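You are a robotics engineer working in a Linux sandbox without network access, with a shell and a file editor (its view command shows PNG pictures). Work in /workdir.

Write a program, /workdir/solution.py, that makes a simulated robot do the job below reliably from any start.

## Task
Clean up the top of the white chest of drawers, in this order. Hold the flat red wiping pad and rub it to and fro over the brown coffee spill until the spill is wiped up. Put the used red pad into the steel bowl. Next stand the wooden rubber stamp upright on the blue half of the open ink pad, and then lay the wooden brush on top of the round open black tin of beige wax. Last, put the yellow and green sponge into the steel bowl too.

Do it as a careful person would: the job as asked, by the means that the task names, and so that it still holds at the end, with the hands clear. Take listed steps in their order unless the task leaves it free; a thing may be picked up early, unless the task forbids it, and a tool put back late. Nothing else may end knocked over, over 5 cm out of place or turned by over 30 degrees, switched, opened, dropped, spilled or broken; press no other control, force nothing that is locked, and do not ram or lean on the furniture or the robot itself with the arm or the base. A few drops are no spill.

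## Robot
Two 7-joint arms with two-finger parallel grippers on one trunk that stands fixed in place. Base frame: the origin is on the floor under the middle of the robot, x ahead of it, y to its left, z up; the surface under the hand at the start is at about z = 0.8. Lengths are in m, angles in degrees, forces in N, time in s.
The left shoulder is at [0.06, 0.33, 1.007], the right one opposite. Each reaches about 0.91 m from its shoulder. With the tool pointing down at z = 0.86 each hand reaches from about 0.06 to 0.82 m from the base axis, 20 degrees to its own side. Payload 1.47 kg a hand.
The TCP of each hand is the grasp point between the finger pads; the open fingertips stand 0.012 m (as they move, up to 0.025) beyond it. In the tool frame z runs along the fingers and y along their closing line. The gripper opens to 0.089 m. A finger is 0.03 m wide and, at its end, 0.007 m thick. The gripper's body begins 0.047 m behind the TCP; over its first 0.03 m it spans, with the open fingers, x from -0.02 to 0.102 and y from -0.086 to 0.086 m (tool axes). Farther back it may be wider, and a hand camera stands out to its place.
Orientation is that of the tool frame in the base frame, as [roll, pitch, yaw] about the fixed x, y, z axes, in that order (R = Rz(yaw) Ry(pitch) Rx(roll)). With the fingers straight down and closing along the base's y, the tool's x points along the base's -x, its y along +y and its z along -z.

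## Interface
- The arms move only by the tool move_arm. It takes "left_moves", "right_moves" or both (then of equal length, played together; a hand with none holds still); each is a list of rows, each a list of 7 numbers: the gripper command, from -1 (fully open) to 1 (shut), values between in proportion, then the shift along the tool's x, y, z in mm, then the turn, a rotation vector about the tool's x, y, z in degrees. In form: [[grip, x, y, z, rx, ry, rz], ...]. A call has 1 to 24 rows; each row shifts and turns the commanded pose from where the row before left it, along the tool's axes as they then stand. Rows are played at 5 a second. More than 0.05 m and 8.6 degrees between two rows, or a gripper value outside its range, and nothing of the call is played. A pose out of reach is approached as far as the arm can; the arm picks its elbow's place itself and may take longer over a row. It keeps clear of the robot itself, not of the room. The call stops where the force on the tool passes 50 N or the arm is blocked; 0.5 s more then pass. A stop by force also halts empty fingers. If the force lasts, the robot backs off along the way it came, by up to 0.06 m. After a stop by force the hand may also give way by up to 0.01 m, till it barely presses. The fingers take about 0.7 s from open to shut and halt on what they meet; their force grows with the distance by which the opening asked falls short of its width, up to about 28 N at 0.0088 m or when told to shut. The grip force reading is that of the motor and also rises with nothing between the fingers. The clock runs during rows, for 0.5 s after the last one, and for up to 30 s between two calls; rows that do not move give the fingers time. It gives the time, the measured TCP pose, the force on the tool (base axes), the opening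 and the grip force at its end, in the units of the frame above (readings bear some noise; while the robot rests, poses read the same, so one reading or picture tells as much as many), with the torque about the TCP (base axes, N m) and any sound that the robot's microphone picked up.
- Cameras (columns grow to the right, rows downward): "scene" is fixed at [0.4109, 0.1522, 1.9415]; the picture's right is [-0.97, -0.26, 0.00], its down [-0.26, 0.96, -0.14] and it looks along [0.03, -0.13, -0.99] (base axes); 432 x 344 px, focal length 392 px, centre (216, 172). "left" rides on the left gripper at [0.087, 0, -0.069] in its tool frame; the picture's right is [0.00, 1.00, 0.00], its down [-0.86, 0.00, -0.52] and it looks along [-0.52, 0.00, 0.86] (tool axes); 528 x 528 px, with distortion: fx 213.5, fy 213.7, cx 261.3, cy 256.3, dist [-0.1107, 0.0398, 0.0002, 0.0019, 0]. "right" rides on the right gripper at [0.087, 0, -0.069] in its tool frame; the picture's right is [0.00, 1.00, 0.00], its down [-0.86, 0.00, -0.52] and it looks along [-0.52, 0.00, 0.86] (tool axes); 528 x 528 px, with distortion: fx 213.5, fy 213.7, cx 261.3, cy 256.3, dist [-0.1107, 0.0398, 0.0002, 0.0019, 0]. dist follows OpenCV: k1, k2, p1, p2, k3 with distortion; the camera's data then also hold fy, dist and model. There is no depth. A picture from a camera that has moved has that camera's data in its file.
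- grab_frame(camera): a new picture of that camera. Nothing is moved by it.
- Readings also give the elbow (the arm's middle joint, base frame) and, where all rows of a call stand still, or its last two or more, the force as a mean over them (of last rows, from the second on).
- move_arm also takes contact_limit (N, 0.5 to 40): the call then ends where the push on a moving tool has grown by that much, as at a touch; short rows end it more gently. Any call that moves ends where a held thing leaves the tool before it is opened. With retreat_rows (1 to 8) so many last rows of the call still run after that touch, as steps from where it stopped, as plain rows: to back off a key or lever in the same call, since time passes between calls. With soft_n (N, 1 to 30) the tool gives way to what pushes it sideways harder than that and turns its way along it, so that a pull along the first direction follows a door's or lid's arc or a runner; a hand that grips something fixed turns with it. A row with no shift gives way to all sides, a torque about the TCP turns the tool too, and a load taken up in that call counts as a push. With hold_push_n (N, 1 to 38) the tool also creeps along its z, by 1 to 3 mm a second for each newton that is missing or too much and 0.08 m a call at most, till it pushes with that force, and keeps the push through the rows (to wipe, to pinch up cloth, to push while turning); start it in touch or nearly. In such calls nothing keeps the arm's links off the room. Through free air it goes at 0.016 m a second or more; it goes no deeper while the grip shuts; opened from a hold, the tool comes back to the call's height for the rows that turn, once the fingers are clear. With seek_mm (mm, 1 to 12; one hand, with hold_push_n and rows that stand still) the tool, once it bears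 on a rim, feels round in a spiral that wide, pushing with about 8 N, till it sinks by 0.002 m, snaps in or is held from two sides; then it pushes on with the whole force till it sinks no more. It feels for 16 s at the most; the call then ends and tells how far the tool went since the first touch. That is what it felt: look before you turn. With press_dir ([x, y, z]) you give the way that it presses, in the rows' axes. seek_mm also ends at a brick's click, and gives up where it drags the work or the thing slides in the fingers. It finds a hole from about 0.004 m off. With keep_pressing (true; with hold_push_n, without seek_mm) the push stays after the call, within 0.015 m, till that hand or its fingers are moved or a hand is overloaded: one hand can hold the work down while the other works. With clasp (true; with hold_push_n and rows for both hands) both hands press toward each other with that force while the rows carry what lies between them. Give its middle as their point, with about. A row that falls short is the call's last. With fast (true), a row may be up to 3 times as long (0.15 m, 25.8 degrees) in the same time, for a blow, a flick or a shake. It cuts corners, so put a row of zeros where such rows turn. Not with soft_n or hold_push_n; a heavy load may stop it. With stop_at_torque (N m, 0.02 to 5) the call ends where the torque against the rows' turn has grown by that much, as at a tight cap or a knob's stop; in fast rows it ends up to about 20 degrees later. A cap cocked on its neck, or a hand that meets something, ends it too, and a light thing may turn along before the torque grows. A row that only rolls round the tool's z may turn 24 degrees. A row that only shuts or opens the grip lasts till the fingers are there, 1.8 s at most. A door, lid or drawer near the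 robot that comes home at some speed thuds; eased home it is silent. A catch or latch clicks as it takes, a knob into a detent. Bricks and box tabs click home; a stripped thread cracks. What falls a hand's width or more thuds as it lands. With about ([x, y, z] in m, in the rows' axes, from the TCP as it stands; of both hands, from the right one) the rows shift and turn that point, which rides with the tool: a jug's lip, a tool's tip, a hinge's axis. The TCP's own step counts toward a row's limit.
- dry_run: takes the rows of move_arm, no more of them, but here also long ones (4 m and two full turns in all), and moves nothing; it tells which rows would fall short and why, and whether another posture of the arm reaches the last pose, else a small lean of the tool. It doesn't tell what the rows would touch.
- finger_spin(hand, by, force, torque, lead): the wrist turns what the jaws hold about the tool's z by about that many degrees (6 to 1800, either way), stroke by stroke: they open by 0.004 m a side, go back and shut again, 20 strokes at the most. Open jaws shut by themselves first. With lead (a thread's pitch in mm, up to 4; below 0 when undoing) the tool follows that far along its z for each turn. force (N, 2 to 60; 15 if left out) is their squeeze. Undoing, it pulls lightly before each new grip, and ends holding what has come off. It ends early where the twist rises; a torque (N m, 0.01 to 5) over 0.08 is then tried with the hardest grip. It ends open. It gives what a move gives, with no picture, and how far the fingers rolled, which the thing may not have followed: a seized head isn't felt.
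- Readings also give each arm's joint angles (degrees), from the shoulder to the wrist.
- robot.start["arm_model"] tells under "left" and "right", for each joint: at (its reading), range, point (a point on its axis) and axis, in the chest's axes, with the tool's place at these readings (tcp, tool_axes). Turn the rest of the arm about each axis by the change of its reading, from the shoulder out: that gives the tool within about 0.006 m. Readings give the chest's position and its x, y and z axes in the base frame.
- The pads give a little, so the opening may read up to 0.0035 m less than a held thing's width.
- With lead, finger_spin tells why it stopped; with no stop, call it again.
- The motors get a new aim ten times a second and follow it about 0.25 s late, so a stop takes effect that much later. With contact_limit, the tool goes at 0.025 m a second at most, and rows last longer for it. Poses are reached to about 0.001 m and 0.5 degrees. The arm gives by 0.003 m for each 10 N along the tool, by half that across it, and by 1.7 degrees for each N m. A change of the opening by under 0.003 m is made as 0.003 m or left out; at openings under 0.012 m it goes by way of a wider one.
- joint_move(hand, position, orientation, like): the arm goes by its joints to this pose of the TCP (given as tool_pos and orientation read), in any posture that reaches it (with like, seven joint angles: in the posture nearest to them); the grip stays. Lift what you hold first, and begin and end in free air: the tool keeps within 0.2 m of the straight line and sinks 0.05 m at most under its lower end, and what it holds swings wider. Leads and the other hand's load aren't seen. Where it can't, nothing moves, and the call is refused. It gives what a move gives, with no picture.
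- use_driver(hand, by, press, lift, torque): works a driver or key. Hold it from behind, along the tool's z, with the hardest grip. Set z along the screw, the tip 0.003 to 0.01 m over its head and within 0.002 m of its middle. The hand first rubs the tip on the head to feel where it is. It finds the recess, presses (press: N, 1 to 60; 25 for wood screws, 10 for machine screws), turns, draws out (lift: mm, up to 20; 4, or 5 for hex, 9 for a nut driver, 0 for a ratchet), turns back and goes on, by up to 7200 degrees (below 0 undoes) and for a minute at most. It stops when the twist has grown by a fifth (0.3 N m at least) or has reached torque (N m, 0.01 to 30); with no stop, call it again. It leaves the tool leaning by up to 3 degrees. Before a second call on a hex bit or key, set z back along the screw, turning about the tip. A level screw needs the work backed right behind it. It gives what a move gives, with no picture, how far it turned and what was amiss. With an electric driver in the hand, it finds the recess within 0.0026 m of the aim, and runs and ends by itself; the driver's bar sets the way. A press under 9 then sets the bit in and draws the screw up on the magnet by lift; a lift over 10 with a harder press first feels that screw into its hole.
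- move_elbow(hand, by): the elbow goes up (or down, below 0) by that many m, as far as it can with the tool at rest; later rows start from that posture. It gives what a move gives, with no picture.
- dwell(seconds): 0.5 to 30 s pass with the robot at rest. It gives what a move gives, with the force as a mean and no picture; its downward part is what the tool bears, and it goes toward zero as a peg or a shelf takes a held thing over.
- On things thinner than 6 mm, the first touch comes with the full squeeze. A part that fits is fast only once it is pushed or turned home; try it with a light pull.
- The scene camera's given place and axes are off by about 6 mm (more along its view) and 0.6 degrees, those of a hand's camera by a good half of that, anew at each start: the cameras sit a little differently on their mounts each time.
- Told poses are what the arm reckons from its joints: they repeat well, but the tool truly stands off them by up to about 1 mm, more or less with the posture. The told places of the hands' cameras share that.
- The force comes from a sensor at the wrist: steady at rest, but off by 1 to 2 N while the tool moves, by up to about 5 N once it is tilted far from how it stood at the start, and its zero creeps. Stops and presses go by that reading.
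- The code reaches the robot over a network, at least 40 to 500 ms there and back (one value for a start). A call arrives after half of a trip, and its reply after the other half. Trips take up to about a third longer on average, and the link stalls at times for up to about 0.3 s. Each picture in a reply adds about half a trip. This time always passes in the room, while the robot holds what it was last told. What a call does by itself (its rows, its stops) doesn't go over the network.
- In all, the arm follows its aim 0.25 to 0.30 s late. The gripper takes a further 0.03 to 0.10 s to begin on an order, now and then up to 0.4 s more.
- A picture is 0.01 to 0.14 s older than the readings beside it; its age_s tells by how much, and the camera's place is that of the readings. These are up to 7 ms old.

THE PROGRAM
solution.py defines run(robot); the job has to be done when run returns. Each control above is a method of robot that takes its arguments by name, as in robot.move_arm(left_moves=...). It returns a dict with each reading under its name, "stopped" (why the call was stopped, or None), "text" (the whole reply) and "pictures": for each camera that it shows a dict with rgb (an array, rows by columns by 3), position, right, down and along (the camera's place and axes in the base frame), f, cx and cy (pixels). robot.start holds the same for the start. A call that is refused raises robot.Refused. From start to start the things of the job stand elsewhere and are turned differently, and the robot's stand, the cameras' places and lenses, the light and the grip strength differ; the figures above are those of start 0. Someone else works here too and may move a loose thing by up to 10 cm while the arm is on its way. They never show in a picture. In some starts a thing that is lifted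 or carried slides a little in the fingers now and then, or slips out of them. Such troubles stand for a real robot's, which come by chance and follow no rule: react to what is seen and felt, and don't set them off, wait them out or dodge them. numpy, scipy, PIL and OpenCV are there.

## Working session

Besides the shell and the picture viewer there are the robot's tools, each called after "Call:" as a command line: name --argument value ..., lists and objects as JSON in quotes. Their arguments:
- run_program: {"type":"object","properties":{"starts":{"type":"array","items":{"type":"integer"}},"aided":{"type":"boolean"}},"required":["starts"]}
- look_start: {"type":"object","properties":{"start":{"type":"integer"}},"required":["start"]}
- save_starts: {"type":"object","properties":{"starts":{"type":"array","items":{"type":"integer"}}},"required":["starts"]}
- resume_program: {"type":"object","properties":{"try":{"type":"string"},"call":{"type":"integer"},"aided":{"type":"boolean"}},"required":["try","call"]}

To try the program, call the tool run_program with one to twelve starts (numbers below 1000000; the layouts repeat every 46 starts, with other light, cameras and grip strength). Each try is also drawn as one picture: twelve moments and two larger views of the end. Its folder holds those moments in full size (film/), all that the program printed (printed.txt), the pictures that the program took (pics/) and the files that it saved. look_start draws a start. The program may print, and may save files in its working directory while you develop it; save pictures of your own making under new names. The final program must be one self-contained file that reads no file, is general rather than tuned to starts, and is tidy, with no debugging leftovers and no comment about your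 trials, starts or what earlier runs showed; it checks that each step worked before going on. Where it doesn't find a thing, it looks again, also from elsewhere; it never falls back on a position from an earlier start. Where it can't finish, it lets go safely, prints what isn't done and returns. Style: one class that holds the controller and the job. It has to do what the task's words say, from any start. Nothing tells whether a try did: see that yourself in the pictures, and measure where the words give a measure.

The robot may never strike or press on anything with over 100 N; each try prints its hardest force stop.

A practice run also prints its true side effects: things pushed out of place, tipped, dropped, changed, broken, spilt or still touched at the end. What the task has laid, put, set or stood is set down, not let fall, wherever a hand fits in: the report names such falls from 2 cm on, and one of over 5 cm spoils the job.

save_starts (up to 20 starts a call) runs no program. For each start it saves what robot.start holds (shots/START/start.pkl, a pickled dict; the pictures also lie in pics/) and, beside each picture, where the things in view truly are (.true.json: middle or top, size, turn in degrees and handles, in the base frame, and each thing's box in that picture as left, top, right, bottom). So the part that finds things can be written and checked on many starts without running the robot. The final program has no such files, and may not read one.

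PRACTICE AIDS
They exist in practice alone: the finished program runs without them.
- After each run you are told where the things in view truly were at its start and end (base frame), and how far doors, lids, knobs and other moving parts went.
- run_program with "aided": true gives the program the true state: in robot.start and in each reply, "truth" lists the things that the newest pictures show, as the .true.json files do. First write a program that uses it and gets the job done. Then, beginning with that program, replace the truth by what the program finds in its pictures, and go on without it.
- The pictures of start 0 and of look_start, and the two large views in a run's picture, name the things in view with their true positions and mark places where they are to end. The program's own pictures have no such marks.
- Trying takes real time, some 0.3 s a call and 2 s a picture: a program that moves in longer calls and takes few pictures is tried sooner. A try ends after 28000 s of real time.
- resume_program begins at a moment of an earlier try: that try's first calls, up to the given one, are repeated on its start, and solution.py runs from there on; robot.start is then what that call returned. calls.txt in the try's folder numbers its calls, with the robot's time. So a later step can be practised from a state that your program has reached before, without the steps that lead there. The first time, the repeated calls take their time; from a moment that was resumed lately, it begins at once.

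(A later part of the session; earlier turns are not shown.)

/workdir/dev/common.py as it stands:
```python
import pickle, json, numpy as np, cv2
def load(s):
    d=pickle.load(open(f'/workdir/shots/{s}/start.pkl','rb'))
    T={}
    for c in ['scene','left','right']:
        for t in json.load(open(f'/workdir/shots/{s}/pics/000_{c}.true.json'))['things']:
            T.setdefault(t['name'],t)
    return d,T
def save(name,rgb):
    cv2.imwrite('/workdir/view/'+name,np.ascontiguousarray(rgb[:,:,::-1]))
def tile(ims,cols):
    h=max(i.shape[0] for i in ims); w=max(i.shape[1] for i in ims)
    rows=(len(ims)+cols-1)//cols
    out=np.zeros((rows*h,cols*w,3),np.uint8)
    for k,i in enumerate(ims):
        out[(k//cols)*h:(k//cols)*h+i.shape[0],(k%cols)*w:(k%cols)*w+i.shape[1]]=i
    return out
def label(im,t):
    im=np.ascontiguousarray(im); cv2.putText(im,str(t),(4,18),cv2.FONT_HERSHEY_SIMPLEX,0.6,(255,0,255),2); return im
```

```bash
cd /workdir/dev; python3 -c "
from common import *
names=set()
for s in range(60):
    d,T=load(s)
    names|=set(T)
print(names)
seen={}
for s in range(60):
    d,T=load(s)
    for n,t in T.items():
        seen.setdefault(n,[]).append((s,t))
for n,l in seen.items(): print(n,len(l),l[0])
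print()
for s in range(46):
    d,T=load(s)
    def f(n):
        if n not in T: return '-'
        t=T[n]; return '%.3f %.3f %4s'%(t['centre'][0],t['centre'][1],int(t.get('yaw',0)))
    print(s,'ink',f('ink pad'),'| brush',f('pale wax brush'),'| tin',f('open tin of shoe wax'),'| sponge',f('sponge'),'| spray',f('proofer spray'), '| L',np.round(d['left_tool_pos'],2),'R',np.round(d['right_tool_pos'],2))
"
```

```text
{'top right supply chest drawer', 'ink pad lid', 'proofer spray trigger', 'sponge', 'ink pad', 'kitchen roll', 'kitchen timer', 'job card', 'rubber stamp', 'steel bowl', 'open tin of shoe wax', 'scouring pad', 'navy shoelace', 'pale wax brush', 'measuring jug', 'proofer spray', 'dial', 'cream cleaner'}
scouring pad 60 (0, {'name': 'scouring pad', 'centre': [0.431, -0.134, 0.805], 'size': [0.15, 0.1, 0.009], 'yaw': 123.0, 'tilt': 0, 'foot_top_z': [0.8, 0.809], 'box': [212, 99, 259, 155]})
steel bowl 60 (0, {'name': 'steel bowl', 'centre': [0.693, -0.281, 0.848], 'size': [0.226, 0.223, 0.096], 'yaw': 95.0, 'tilt': 0, 'foot_top_z': [0.8, 0.896], 'box': [120, 8, 200, 85]})
rubber stamp 60 (0, {'name': 'rubber stamp', 'centre': [0.434, 0.168, 0.839], 'size': [0.062, 0.032, 0.078], 'yaw': 62.0, 'tilt': 0, 'foot_top_z': [0.8, 0.878], 'handles': [[0.434, 0.168, 0.861]], 'box': [197, 215, 216, 238]})
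ink pad 60 (0, {'name': 'ink pad', 'centre': [0.603, 0.147, 0.807], 'size': [0.11, 0.072, 0.014], 'yaw': -173.0, 'tilt': 0, 'foot_top_z': [0.8, 0.814], 'box': [132, 189, 174, 219]})
pale wax brush 60 (0, {'name': 'pale wax brush', 'centre': [0.613, -0.071, 0.818], 'size': [0.036, 0.12, 0.036], 'yaw': 113.0, 'tilt': 0, 'foot_top_z': [0.8, 0.836], 'box': [148, 121, 191, 140]})
open tin of shoe wax 60 (0, {'name': 'open tin of shoe wax', 'centre': [0.789, 0.064, 0.809], 'size': [0.076, 0.076, 0.018], 'yaw': 11.0, 'tilt': 0, 'foot_top_z': [0.8, 0.818], 'box': [86, 146, 113, 173]})
sponge 60 (0, {'name': 'sponge', 'centre': [0.604, 0.326, 0.816], 'corners': [[0.657, 0.334, 0.817], [0.576, 0.372, 0.803], [0.551, 0.318, 0.817], [0.632, 0.28, 0.829]], 'top_z': 0.832, 'box': [114, 247, 154, 286]})
proofer spray trigger 57 (0, {'name': 'proofer spray trigger', 'centre': [0.43, -0.301, 0.98], 'handles': [[0.43, -0.294, 0.975]], 'moves': 'turns', 'axis': [-1.0, 0.0, 0.0], 'pivot': [0.43, -0.305, 1.003], 'now': -0.0, 'shut_open': [0.0, 20.0]})
proofer spray 60 (0, {'name': 'proofer spray', 'centre': [0.43, -0.332, 0.912], 'size': [0.099, 0.052, 0.225], 'yaw': -90.0, 'tilt': 0, 'foot_top_z': [0.8, 1.025], 'box': [244, 16, 268, 74]})
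job card 58 (1, {'name': 'job card', 'centre': [0.43, 0.3, 0.801], 'size': [0.1, 0.06, 0.002], 'yaw': -85.0, 'tilt': 0, 'foot_top_z': [0.8, 0.802], 'box': [132, 304, 173, 344]})
ink pad lid 31 (4, {'name': 'ink pad lid', 'centre': [0.537, 0.289, 0.802], 'handles': [[0.562, 0.313, 0.805]], 'moves': 'turns', 'axis': [-0.7, 0.72, 0.0], 'pivot': [0.51, 0.263, 0.808], 'now': 180.0, 'shut_open': [0.0, 180.0], 'box': [87, 57, 134, 92]})
cream cleaner 27 (4, {'name': 'cream cleaner', 'centre': [0.626, -0.136, 1.513], 'size': [0.08, 0.046, 0.205], 'yaw': -91.0, 'tilt': 0, 'foot_top_z': [1.41, 1.615], 'box': [292, 0, 379, 50]})
dial 16 (4, {'name': 'dial', 'centre': [0.66, 0.3, 0.848], 'moves': 'turns', 'axis': [0.0, 0.0, -1.0], 'pivot': [0.66, 0.3, 0.839], 'now': 0.0, 'shut_open': [0.0, 355.0], 'box': [117, 14, 142, 40]})
measuring jug 15 (4, {'name': 'measuring jug', 'centre': [0.585, 0.44, 0.872], 'size': [0.173, 0.12, 0.145], 'yaw': 0.0, 'tilt': 0, 'foot_top_z': [0.8, 0.945], 'handles': [[0.665, 0.44, 0.88]], 'box': [24, 0, 89, 54]})
navy shoelace 4 (5, {'name': 'navy shoelace', 'centre': [0.473, 0.427, 0.802], 'corners': [[0.547, 0.451, 0.802], [0.436, 0.473, 0.802], [0.404, 0.415, 0.802], [0.505, 0.382, 0.802]], 'top_z': 0.802, 'box': [103, 78, 131, 104]})
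kitchen timer 6 (10, {'name': 'kitchen timer', 'centre': [0.66, 0.25, 0.817], 'size': [0.062, 0.062, 0.034], 'yaw': -90.0, 'tilt': 0, 'foot_top_z': [0.8, 0.834], 'box': [68, 72, 87, 92]})
top right supply chest drawer 4 (10, {'name': 'top right supply chest drawer', 'centre': [0.471, -0.237, 0.68], 'handles': [[0.276, -0.237, 0.698]], 'moves': 'slides', 'axis': [-1.0, 0.0, 0.0], 'now': 0.0, 'shut_open': [0.0, 0.393], 'box': [245, 212, 256, 217]})
kitchen roll 1 (30, {'name': 'kitchen roll', 'centre': [0.666, 0.003, 1.525], 'size': [0.112, 0.112, 0.23], 'yaw': -103.0, 'tilt': 0, 'foot_top_z': [1.41, 1.64], 'box': [0, 13, 46, 110]})

0 ink 0.603 0.147 -173 | brush 0.613 -0.071  113 | tin 0.789 0.064   11 | sponge 0.604 0.326    0 | spray 0.430 -0.332  -90 | L [0.37 0.14 1.22] R [ 0.37 -0.12  1.17]
1 ink 0.614 0.120  -90 | brush 0.647 0.008 -116 | tin 0.794 0.113  138 | sponge 0.580 0.260    0 | spray 0.430 -0.382  -90 | L [0.37 0.12 1.17] R [ 0.37 -0.11  1.15]
2 ink 0.643 0.202  175 | brush 0.564 -0.004  -18 | tin 0.749 0.011   73 | sponge 0.508 0.310    0 | spray 0.380 -0.382  -90 | L [0.36 0.16 1.18] R [ 0.37 -0.11  1.12]
3 ink 0.646 0.169 -134 | brush 0.577 0.020  -38 | tin 0.752 -0.011  158 | sponge 0.483 0.141    0 | spray 0.380 -0.382  -90 | L [0.37 0.14 1.19] R [ 0.35 -0.17  1.21]
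4 ink 0.484 0.238  -46 | brush 0.590 -0.016  157 | tin 0.717 0.073  106 | sponge 0.673 0.211    0 | spray 0.380 -0.382  -90 | L [0.36 0.17 1.12] R [ 0.37 -0.14  1.16]
5 ink 0.787 0.142  174 | brush 0.650 -0.119   48 | tin 0.783 -0.005 -106 | sponge 0.569 0.240    0 | spray 0.430 -0.432  -90 | L [0.36 0.16 1.12] R [ 0.36 -0.16  1.16]
6 ink 0.543 0.162 -169 | brush 0.640 -0.088  104 | tin 0.726 0.092  -24 | sponge 0.521 0.299    0 | spray 0.380 -0.382  -90 | L [0.36 0.15 1.15] R [ 0.37 -0.13  1.2 ]
7 ink 0.659 0.163  -93 | brush 0.686 -0.007  164 | tin 0.528 0.166   89 | sponge 0.489 0.257    0 | spray 0.380 -0.332  -90 | L [0.34 0.2  1.17] R [ 0.37 -0.12  1.21]
8 ink 0.716 0.118   41 | brush 0.763 -0.168   18 | tin 0.663 -0.023  110 | sponge 0.494 0.277    0 | spray 0.380 -0.382  -90 | L [0.37 0.13 1.12] R [ 0.36 -0.16  1.2 ]
9 ink 0.524 0.114 -147 | brush 0.529 -0.069 -155 | tin 0.661 0.019   64 | sponge 0.489 0.278    0 | spray 0.478 -0.398 -147 | L [0.35 0.17 1.17] R [ 0.35 -0.17  1.18]
10 ink 0.547 0.068  163 | brush 0.579 -0.131 -125 | tin 0.731 -0.110  180 | sponge 0.728 0.120    0 | spray 0.380 -0.432  -90 | L [0.38 0.09 1.12] R [ 0.42 -0.27  1.12]
11 ink 0.581 0.122  -71 | brush 0.624 -0.077   51 | tin 0.739 0.118   75 | sponge 0.541 0.275    0 | spray 0.380 -0.382  -90 | L [0.36 0.14 1.14] R [ 0.35 -0.17  1.2 ]
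12 ink 0.551 0.168  177 | brush 0.628 -0.017  -89 | tin 0.669 0.118  177 | sponge 0.703 0.240    0 | spray 0.380 -0.332  -90 | L [0.33 0.21 1.17] R [ 0.36 -0.15  1.13]
13 ink 0.690 -0.003 -168 | brush 0.571 -0.036  159 | tin 0.742 0.166  109 | sponge 0.518 0.320    0 | spray 0.380 -0.382  -90 | L [0.35 0.17 1.13] R [ 0.36 -0.15  1.18]
14 ink 0.682 0.260 -178 | brush 0.494 0.206  105 | tin 0.722 0.051  -30 | sponge 0.536 0.367    0 | spray 0.380 -0.332  -90 | L [0.34 0.18 1.2 ] R [ 0.38 -0.07  1.19]
15 ink 0.630 0.087  -30 | brush 0.640 -0.108 -165 | tin 0.740 -0.038   57 | sponge 0.345 0.184    0 | spray 0.380 -0.382  -90 | L [0.38 0.1  1.15] R [ 0.37 -0.14  1.19]
16 ink 0.645 0.098   -8 | brush 0.591 -0.005  117 | tin 0.729 -0.013  -34 | sponge 0.473 0.211    0 | spray 0.380 -0.432  -90 | L [0.36 0.16 1.16] R [ 0.36 -0.15  1.17]
17 ink 0.309 0.097    1 | brush 0.553 -0.158  -24 | tin 0.677 -0.183   96 | sponge 0.441 0.295    0 | spray 0.474 -0.400 -151 | L [0.38 0.1  1.15] R [ 0.35 -0.18  1.13]
18 ink 0.626 0.048   17 | brush 0.754 0.105   25 | tin 0.656 -0.094    0 | sponge 0.497 0.272    0 | spray 0.380 -0.382  -90 | L [0.37 0.13 1.18] R [ 0.36 -0.16  1.22]
19 ink 0.682 0.253 -161 | brush 0.454 -0.042   86 | tin 0.740 -0.011 -164 | sponge 0.528 0.280    0 | spray 0.380 -0.332  -90 | L [0.37 0.14 1.2 ] R [ 0.37 -0.12  1.12]
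20 ink 0.602 0.237  111 | brush 0.771 0.143  152 | tin 0.702 -0.037   16 | sponge 0.366 0.172    0 | spray 0.430 -0.382  -90 | L [0.36 0.15 1.16] R [ 0.37 -0.13  1.13]
21 ink 0.414 0.095  -55 | brush 0.643 -0.047  -57 | tin 0.803 -0.059 -102 | sponge 0.772 0.122    0 | spray 0.430 -0.432  -90 | L [0.38 0.11 1.19] R [ 0.35 -0.17  1.19]
22 ink 0.501 0.114  -56 | brush 0.730 -0.097  -97 | tin 0.712 0.089 -113 | sponge 0.470 0.230    0 | spray 0.380 -0.432  -90 | L [0.37 0.13 1.21] R [ 0.36 -0.15  1.13]
23 ink 0.606 0.229  -78 | brush 0.765 -0.007   -7 | tin 0.754 0.124   12 | sponge 0.471 0.257    0 | spray 0.380 -0.332  -90 | L [0.36 0.14 1.12] R [ 0.42 -0.2   1.15]
24 ink 0.554 0.151 -165 | brush 0.562 -0.022   15 | tin 0.714 0.142 -113 | sponge 0.484 0.280    0 | spray 0.380 -0.382  -90 | L [0.34 0.2  1.21] R [ 0.38 -0.11  1.18]
25 ink 0.560 0.113 -132 | brush 0.546 -0.103   76 | tin 0.559 -0.018 -178 | sponge 0.455 0.294    0 | spray 0.469 -0.400 -140 | L [0.36 0.16 1.2 ] R [ 0.34 -0.19  1.12]
26 ink 0.718 0.202 -128 | brush 0.680 -0.003   24 | tin 0.792 0.010 -126 | sponge 0.585 0.300    0 | spray 0.430 -0.332  -90 | L [0.34 0.2  1.17] R [ 0.36 -0.16  1.14]
27 ink 0.639 0.072   33 | brush 0.576 -0.081  -45 | tin 0.757 -0.098  -11 | sponge 0.489 0.252    0 | spray 0.380 -0.432  -90 | L [0.38 0.08 1.18] R [ 0.34 -0.2   1.16]
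28 ink 0.642 0.139  -90 | brush 0.604 0.035   94 | tin 0.750 -0.051  -50 | sponge 0.479 0.305    0 | spray 0.380 -0.382  -90 | L [0.37 0.14 1.17] R [ 0.36 -0.16  1.21]
29 ink 0.805 0.098   81 | brush 0.584 0.107   55 | tin 0.796 -0.052  -46 | sponge 0.575 0.258    0 | spray 0.430 -0.382  -90 | L [0.36 0.15 1.14] R [ 0.35 -0.17  1.11]
30 ink 0.624 0.137   72 | brush 0.498 -0.048    8 | tin 0.669 0.003  -74 | sponge 0.323 0.112    0 | spray 0.330 -0.432  -90 | L [0.38 0.09 1.21] R [ 0.33 -0.21  1.16]
31 ink 0.645 0.144  -45 | brush 0.642 -0.076    5 | tin 0.767 -0.058   78 | sponge 0.614 0.274    0 | spray 0.430 -0.382  -90 | L [0.37 0.12 1.13] R [ 0.35 -0.17  1.16]
32 ink 0.609 0.157    6 | brush 0.622 -0.010  -11 | tin 0.793 0.115 -127 | sponge 0.604 0.335    0 | spray 0.430 -0.332  -90 | L [0.33 0.2  1.21] R [ 0.37 -0.13  1.13]
33 ink 0.496 0.172 -170 | brush 0.729 0.151 -141 | tin 0.792 -0.007   48 | sponge 0.613 0.304    0 | spray 0.430 -0.382  -90 | L [0.36 0.15 1.15] R [ 0.36 -0.15  1.15]
34 ink 0.600 0.166   91 | brush 0.720 -0.072 -104 | tin 0.724 0.058  126 | sponge 0.462 0.260    0 | spray 0.380 -0.382  -90 | L [0.36 0.15 1.12] R [ 0.36 -0.16  1.16]
35 ink 0.596 0.188 -101 | brush 0.650 -0.040  -90 | tin 0.756 0.140   66 | sponge 0.404 0.129    0 | spray 0.430 -0.382  -90 | L [0.35 0.17 1.12] R [ 0.37 -0.12  1.17]
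36 ink 0.587 0.134   34 | brush 0.587 -0.023   55 | tin 0.744 -0.036   41 | sponge 0.379 0.126    0 | spray 0.380 -0.382  -90 | L [0.38 0.09 1.14] R [ 0.35 -0.17  1.19]
37 ink 0.637 0.147  -91 | brush 0.622 -0.025  159 | tin 0.737 -0.008  110 | sponge 0.474 0.207    0 | spray 0.380 -0.382  -90 | L [0.37 0.14 1.12] R [ 0.36 -0.15  1.16]
38 ink 0.571 0.123 -126 | brush 0.674 -0.169   86 | tin 0.684 -0.076  143 | sponge 0.516 0.259    0 | spray 0.430 -0.432  -90 | L [0.36 0.15 1.12] R [ 0.39 -0.25  1.12]
39 ink 0.700 0.060   78 | brush 0.538 -0.087  -92 | tin 0.726 -0.092   81 | sponge 0.484 0.206    0 | spray 0.380 -0.382  -90 | L [0.36 0.15 1.11] R [ 0.36 -0.16  1.15]
40 ink 0.702 0.033  106 | brush 0.553 -0.050 -174 | tin 0.719 0.185  -98 | sponge 0.534 0.301    0 | spray 0.380 -0.382  -90 | L [0.37 0.13 1.19] R [ 0.37 -0.14  1.12]
41 ink 0.582 0.141  -96 | brush 0.605 -0.011  127 | tin 0.751 0.085   94 | sponge 0.419 0.177    0 | spray 0.380 -0.382  -90 | L [0.36 0.15 1.16] R [ 0.35 -0.18  1.19]
42 ink 0.599 0.112  -81 | brush 0.600 -0.040  -90 | tin 0.728 0.022  148 | sponge 0.563 0.269    0 | spray 0.380 -0.382  -90 | L [0.35 0.18 1.14] R [ 0.35 -0.18  1.14]
43 ink 0.481 0.164   -6 | brush 0.628 -0.027  -61 | tin 0.778 0.050 -177 | sponge 0.625 0.169    0 | spray 0.430 -0.332  -90 | L [0.36 0.15 1.14] R [ 0.36 -0.15  1.2 ]
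44 ink 0.593 0.169  -29 | brush 0.627 0.041   48 | tin 0.787 0.034  -45 | sponge 0.533 0.319    0 | spray 0.430 -0.332  -90 | L [0.34 0.2  1.12] R [ 0.38 -0.1   1.15]
45 ink 0.463 0.153  175 | brush 0.599 0.037  -40 | tin 0.749 -0.006  -17 | sponge 0.520 0.352    0 | spray 0.380 -0.332  -90 | L [0.36 0.16 1.13] R [ 0.37 -0.12  1.16]
```

```bash
cd /workdir/dev; cat >> common.py <<'E'
def project(p,P):
    P=np.asarray(P,float); d=P-p['position']
    x=d@p['right']; y=d@p['down']; z=d@p['along']
    zz=np.where(z>1e-3,z,np.nan)
    x=x/zz; y=y/zz
    if 'dist' in p:
        k1,k2,p1,p2,k3=p['dist']; r2=x*x+y*y
        g=1+k1*r2+k2*r2*r2+k3*r2**3
        x,y=x*g+2*p1*x*y+p2*(r2+2*x*x), y*g+p1*(r2+2*y*y)+2*p2*x*y
    return np.stack([p['cx']+p['f']*x,p['cy']+p.get('fy',p['f'])*y],-1)
def top(p,z=0.8,res=0.002,x0=0.15,x1=0.95,y0=-0.6,y1=0.7):
    xs=np.arange(x1,x0,-res); ys=np.arange(y1,y0,-res)
    X,Y=np.meshgrid(xs,ys,indexing='ij')
    uv=np.nan_to_num(project(p,np.stack([X,Y,np.full_like(X,z)],-1)),nan=-10).astype(np.float32)
    return cv2.remap(p['rgb'],uv[...,0],uv[...,1],cv2.INTER_CUBIC)
E
python3 -c "
from common import *
for k in range(0,48,4):
    ims=[]
    for s in range(k,k+4):
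        d,T=load(s)
        for c in ['scene','left','right']:
            ims.append(label(top(d['pictures'][c]),f'{s} {c}'))
    save(f'top{k}.png',tile(ims,3))
"
```

```text
(no output)
```

View /workdir/view/top0.png

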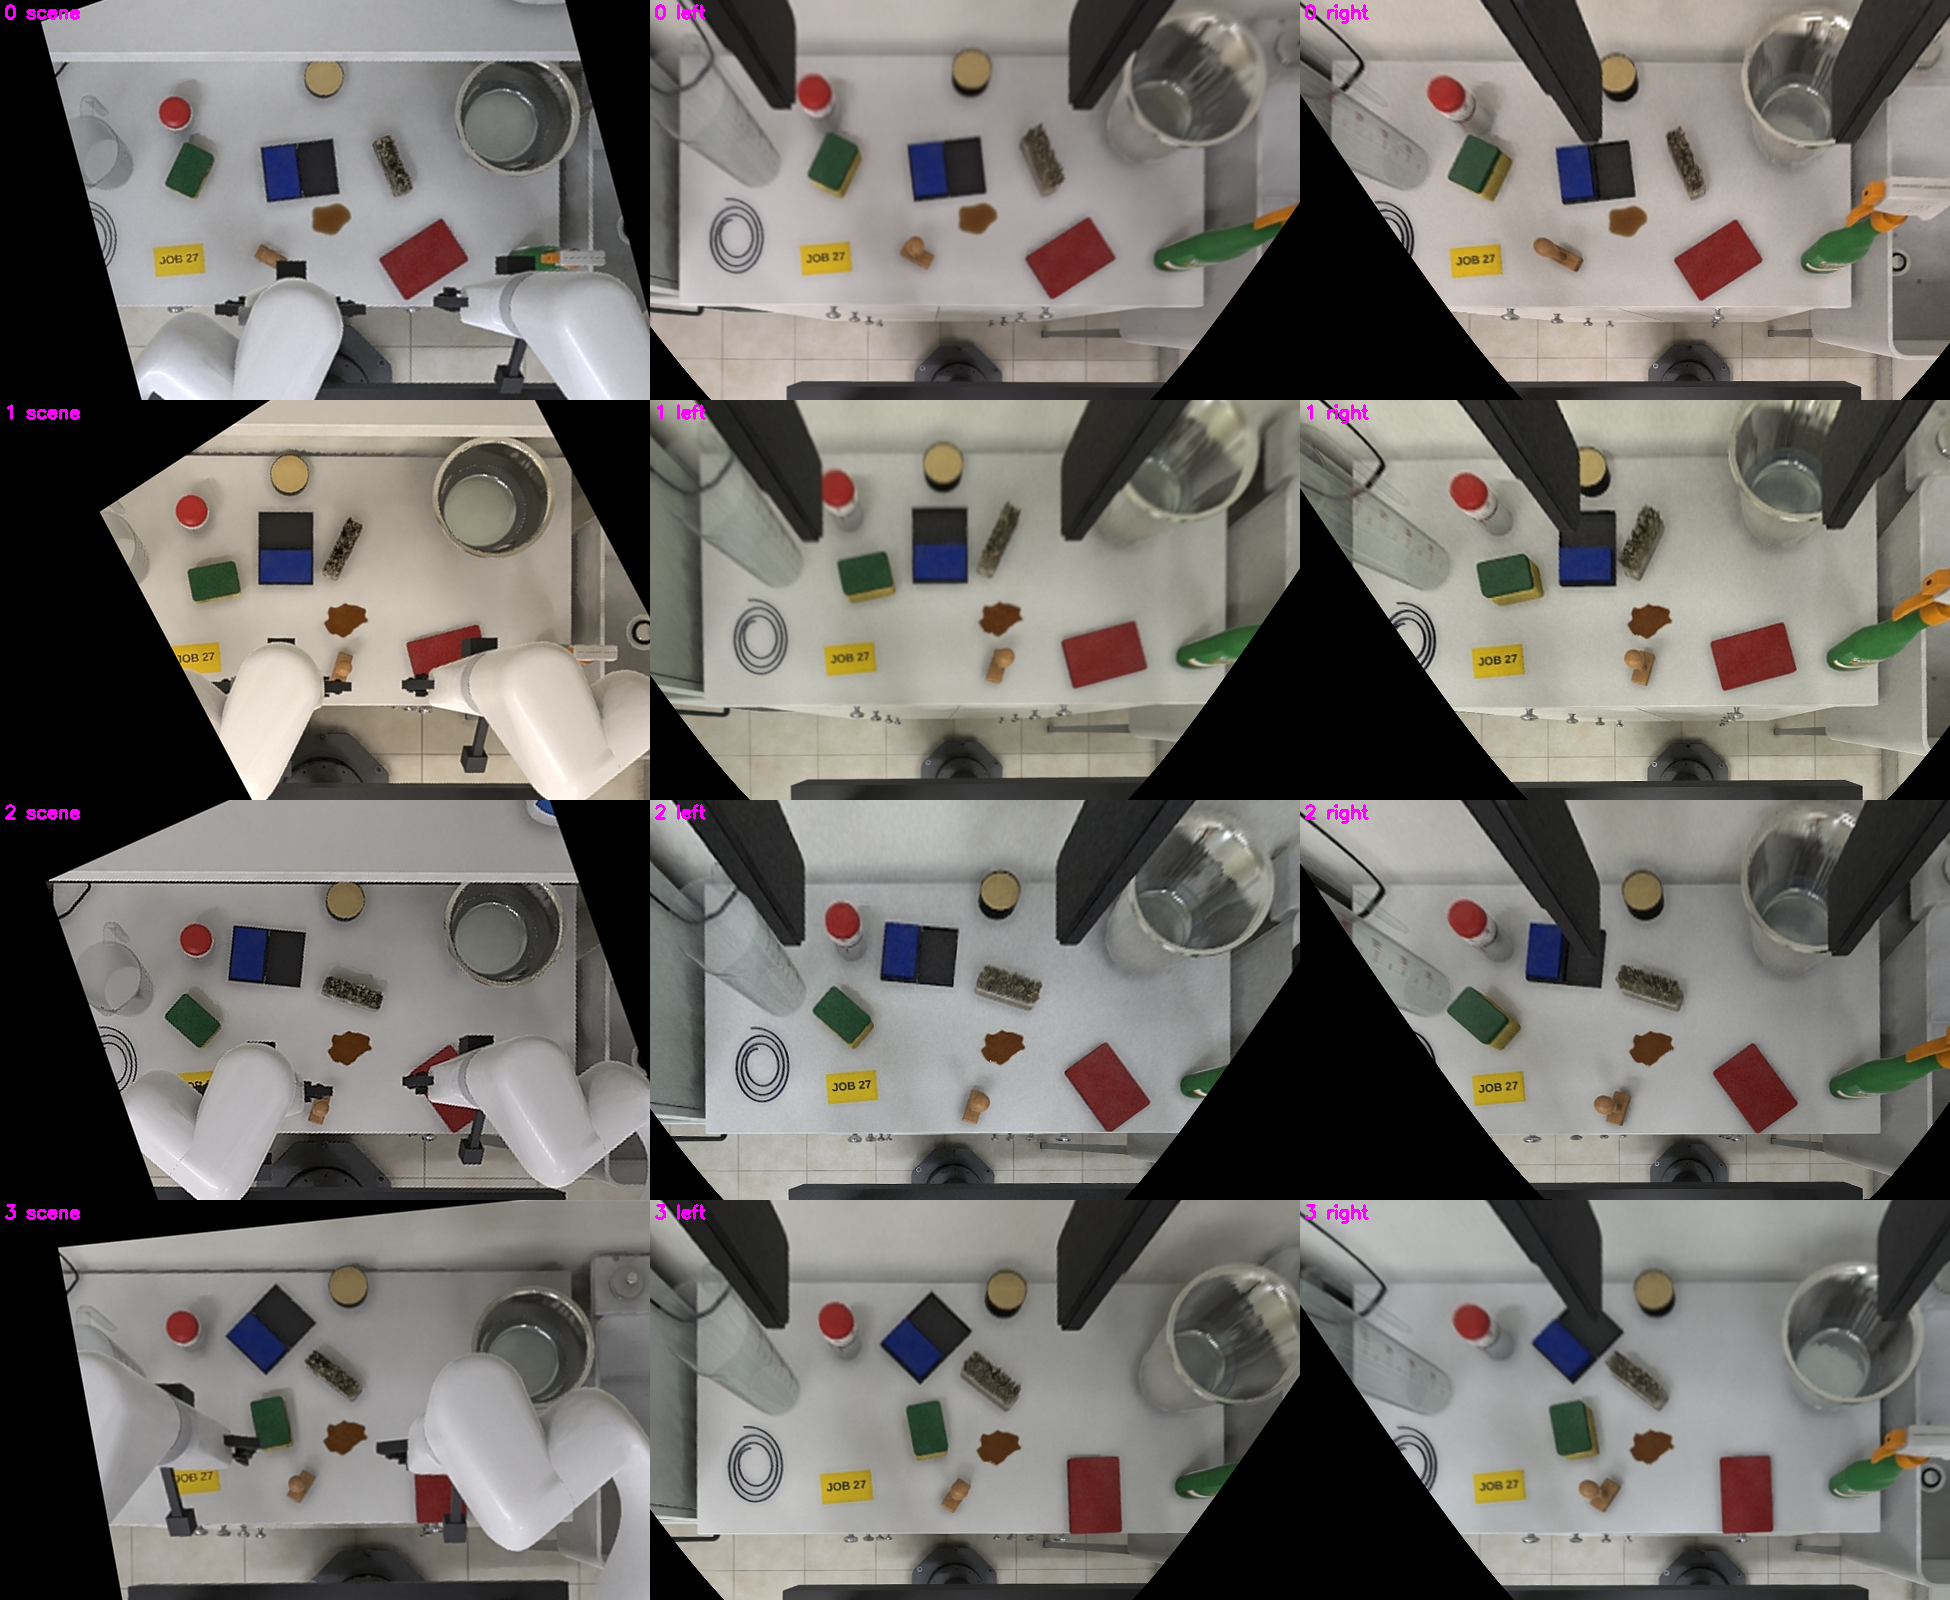

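```bash
cd /workdir/dev; python3 -c "
from common import *
for k in range(0,48,16):
    ims=[]
    for s in range(k,k+16):
        d,T=load(s)
        ims.append(label(top(d['pictures']['left'],res=0.0024,x0=0.2,x1=0.92,y0=-0.55,y1=0.6),f'{s}'))
    save(f'topl{k}.png',tile(ims,4))
"
```

```text
(no output)
```

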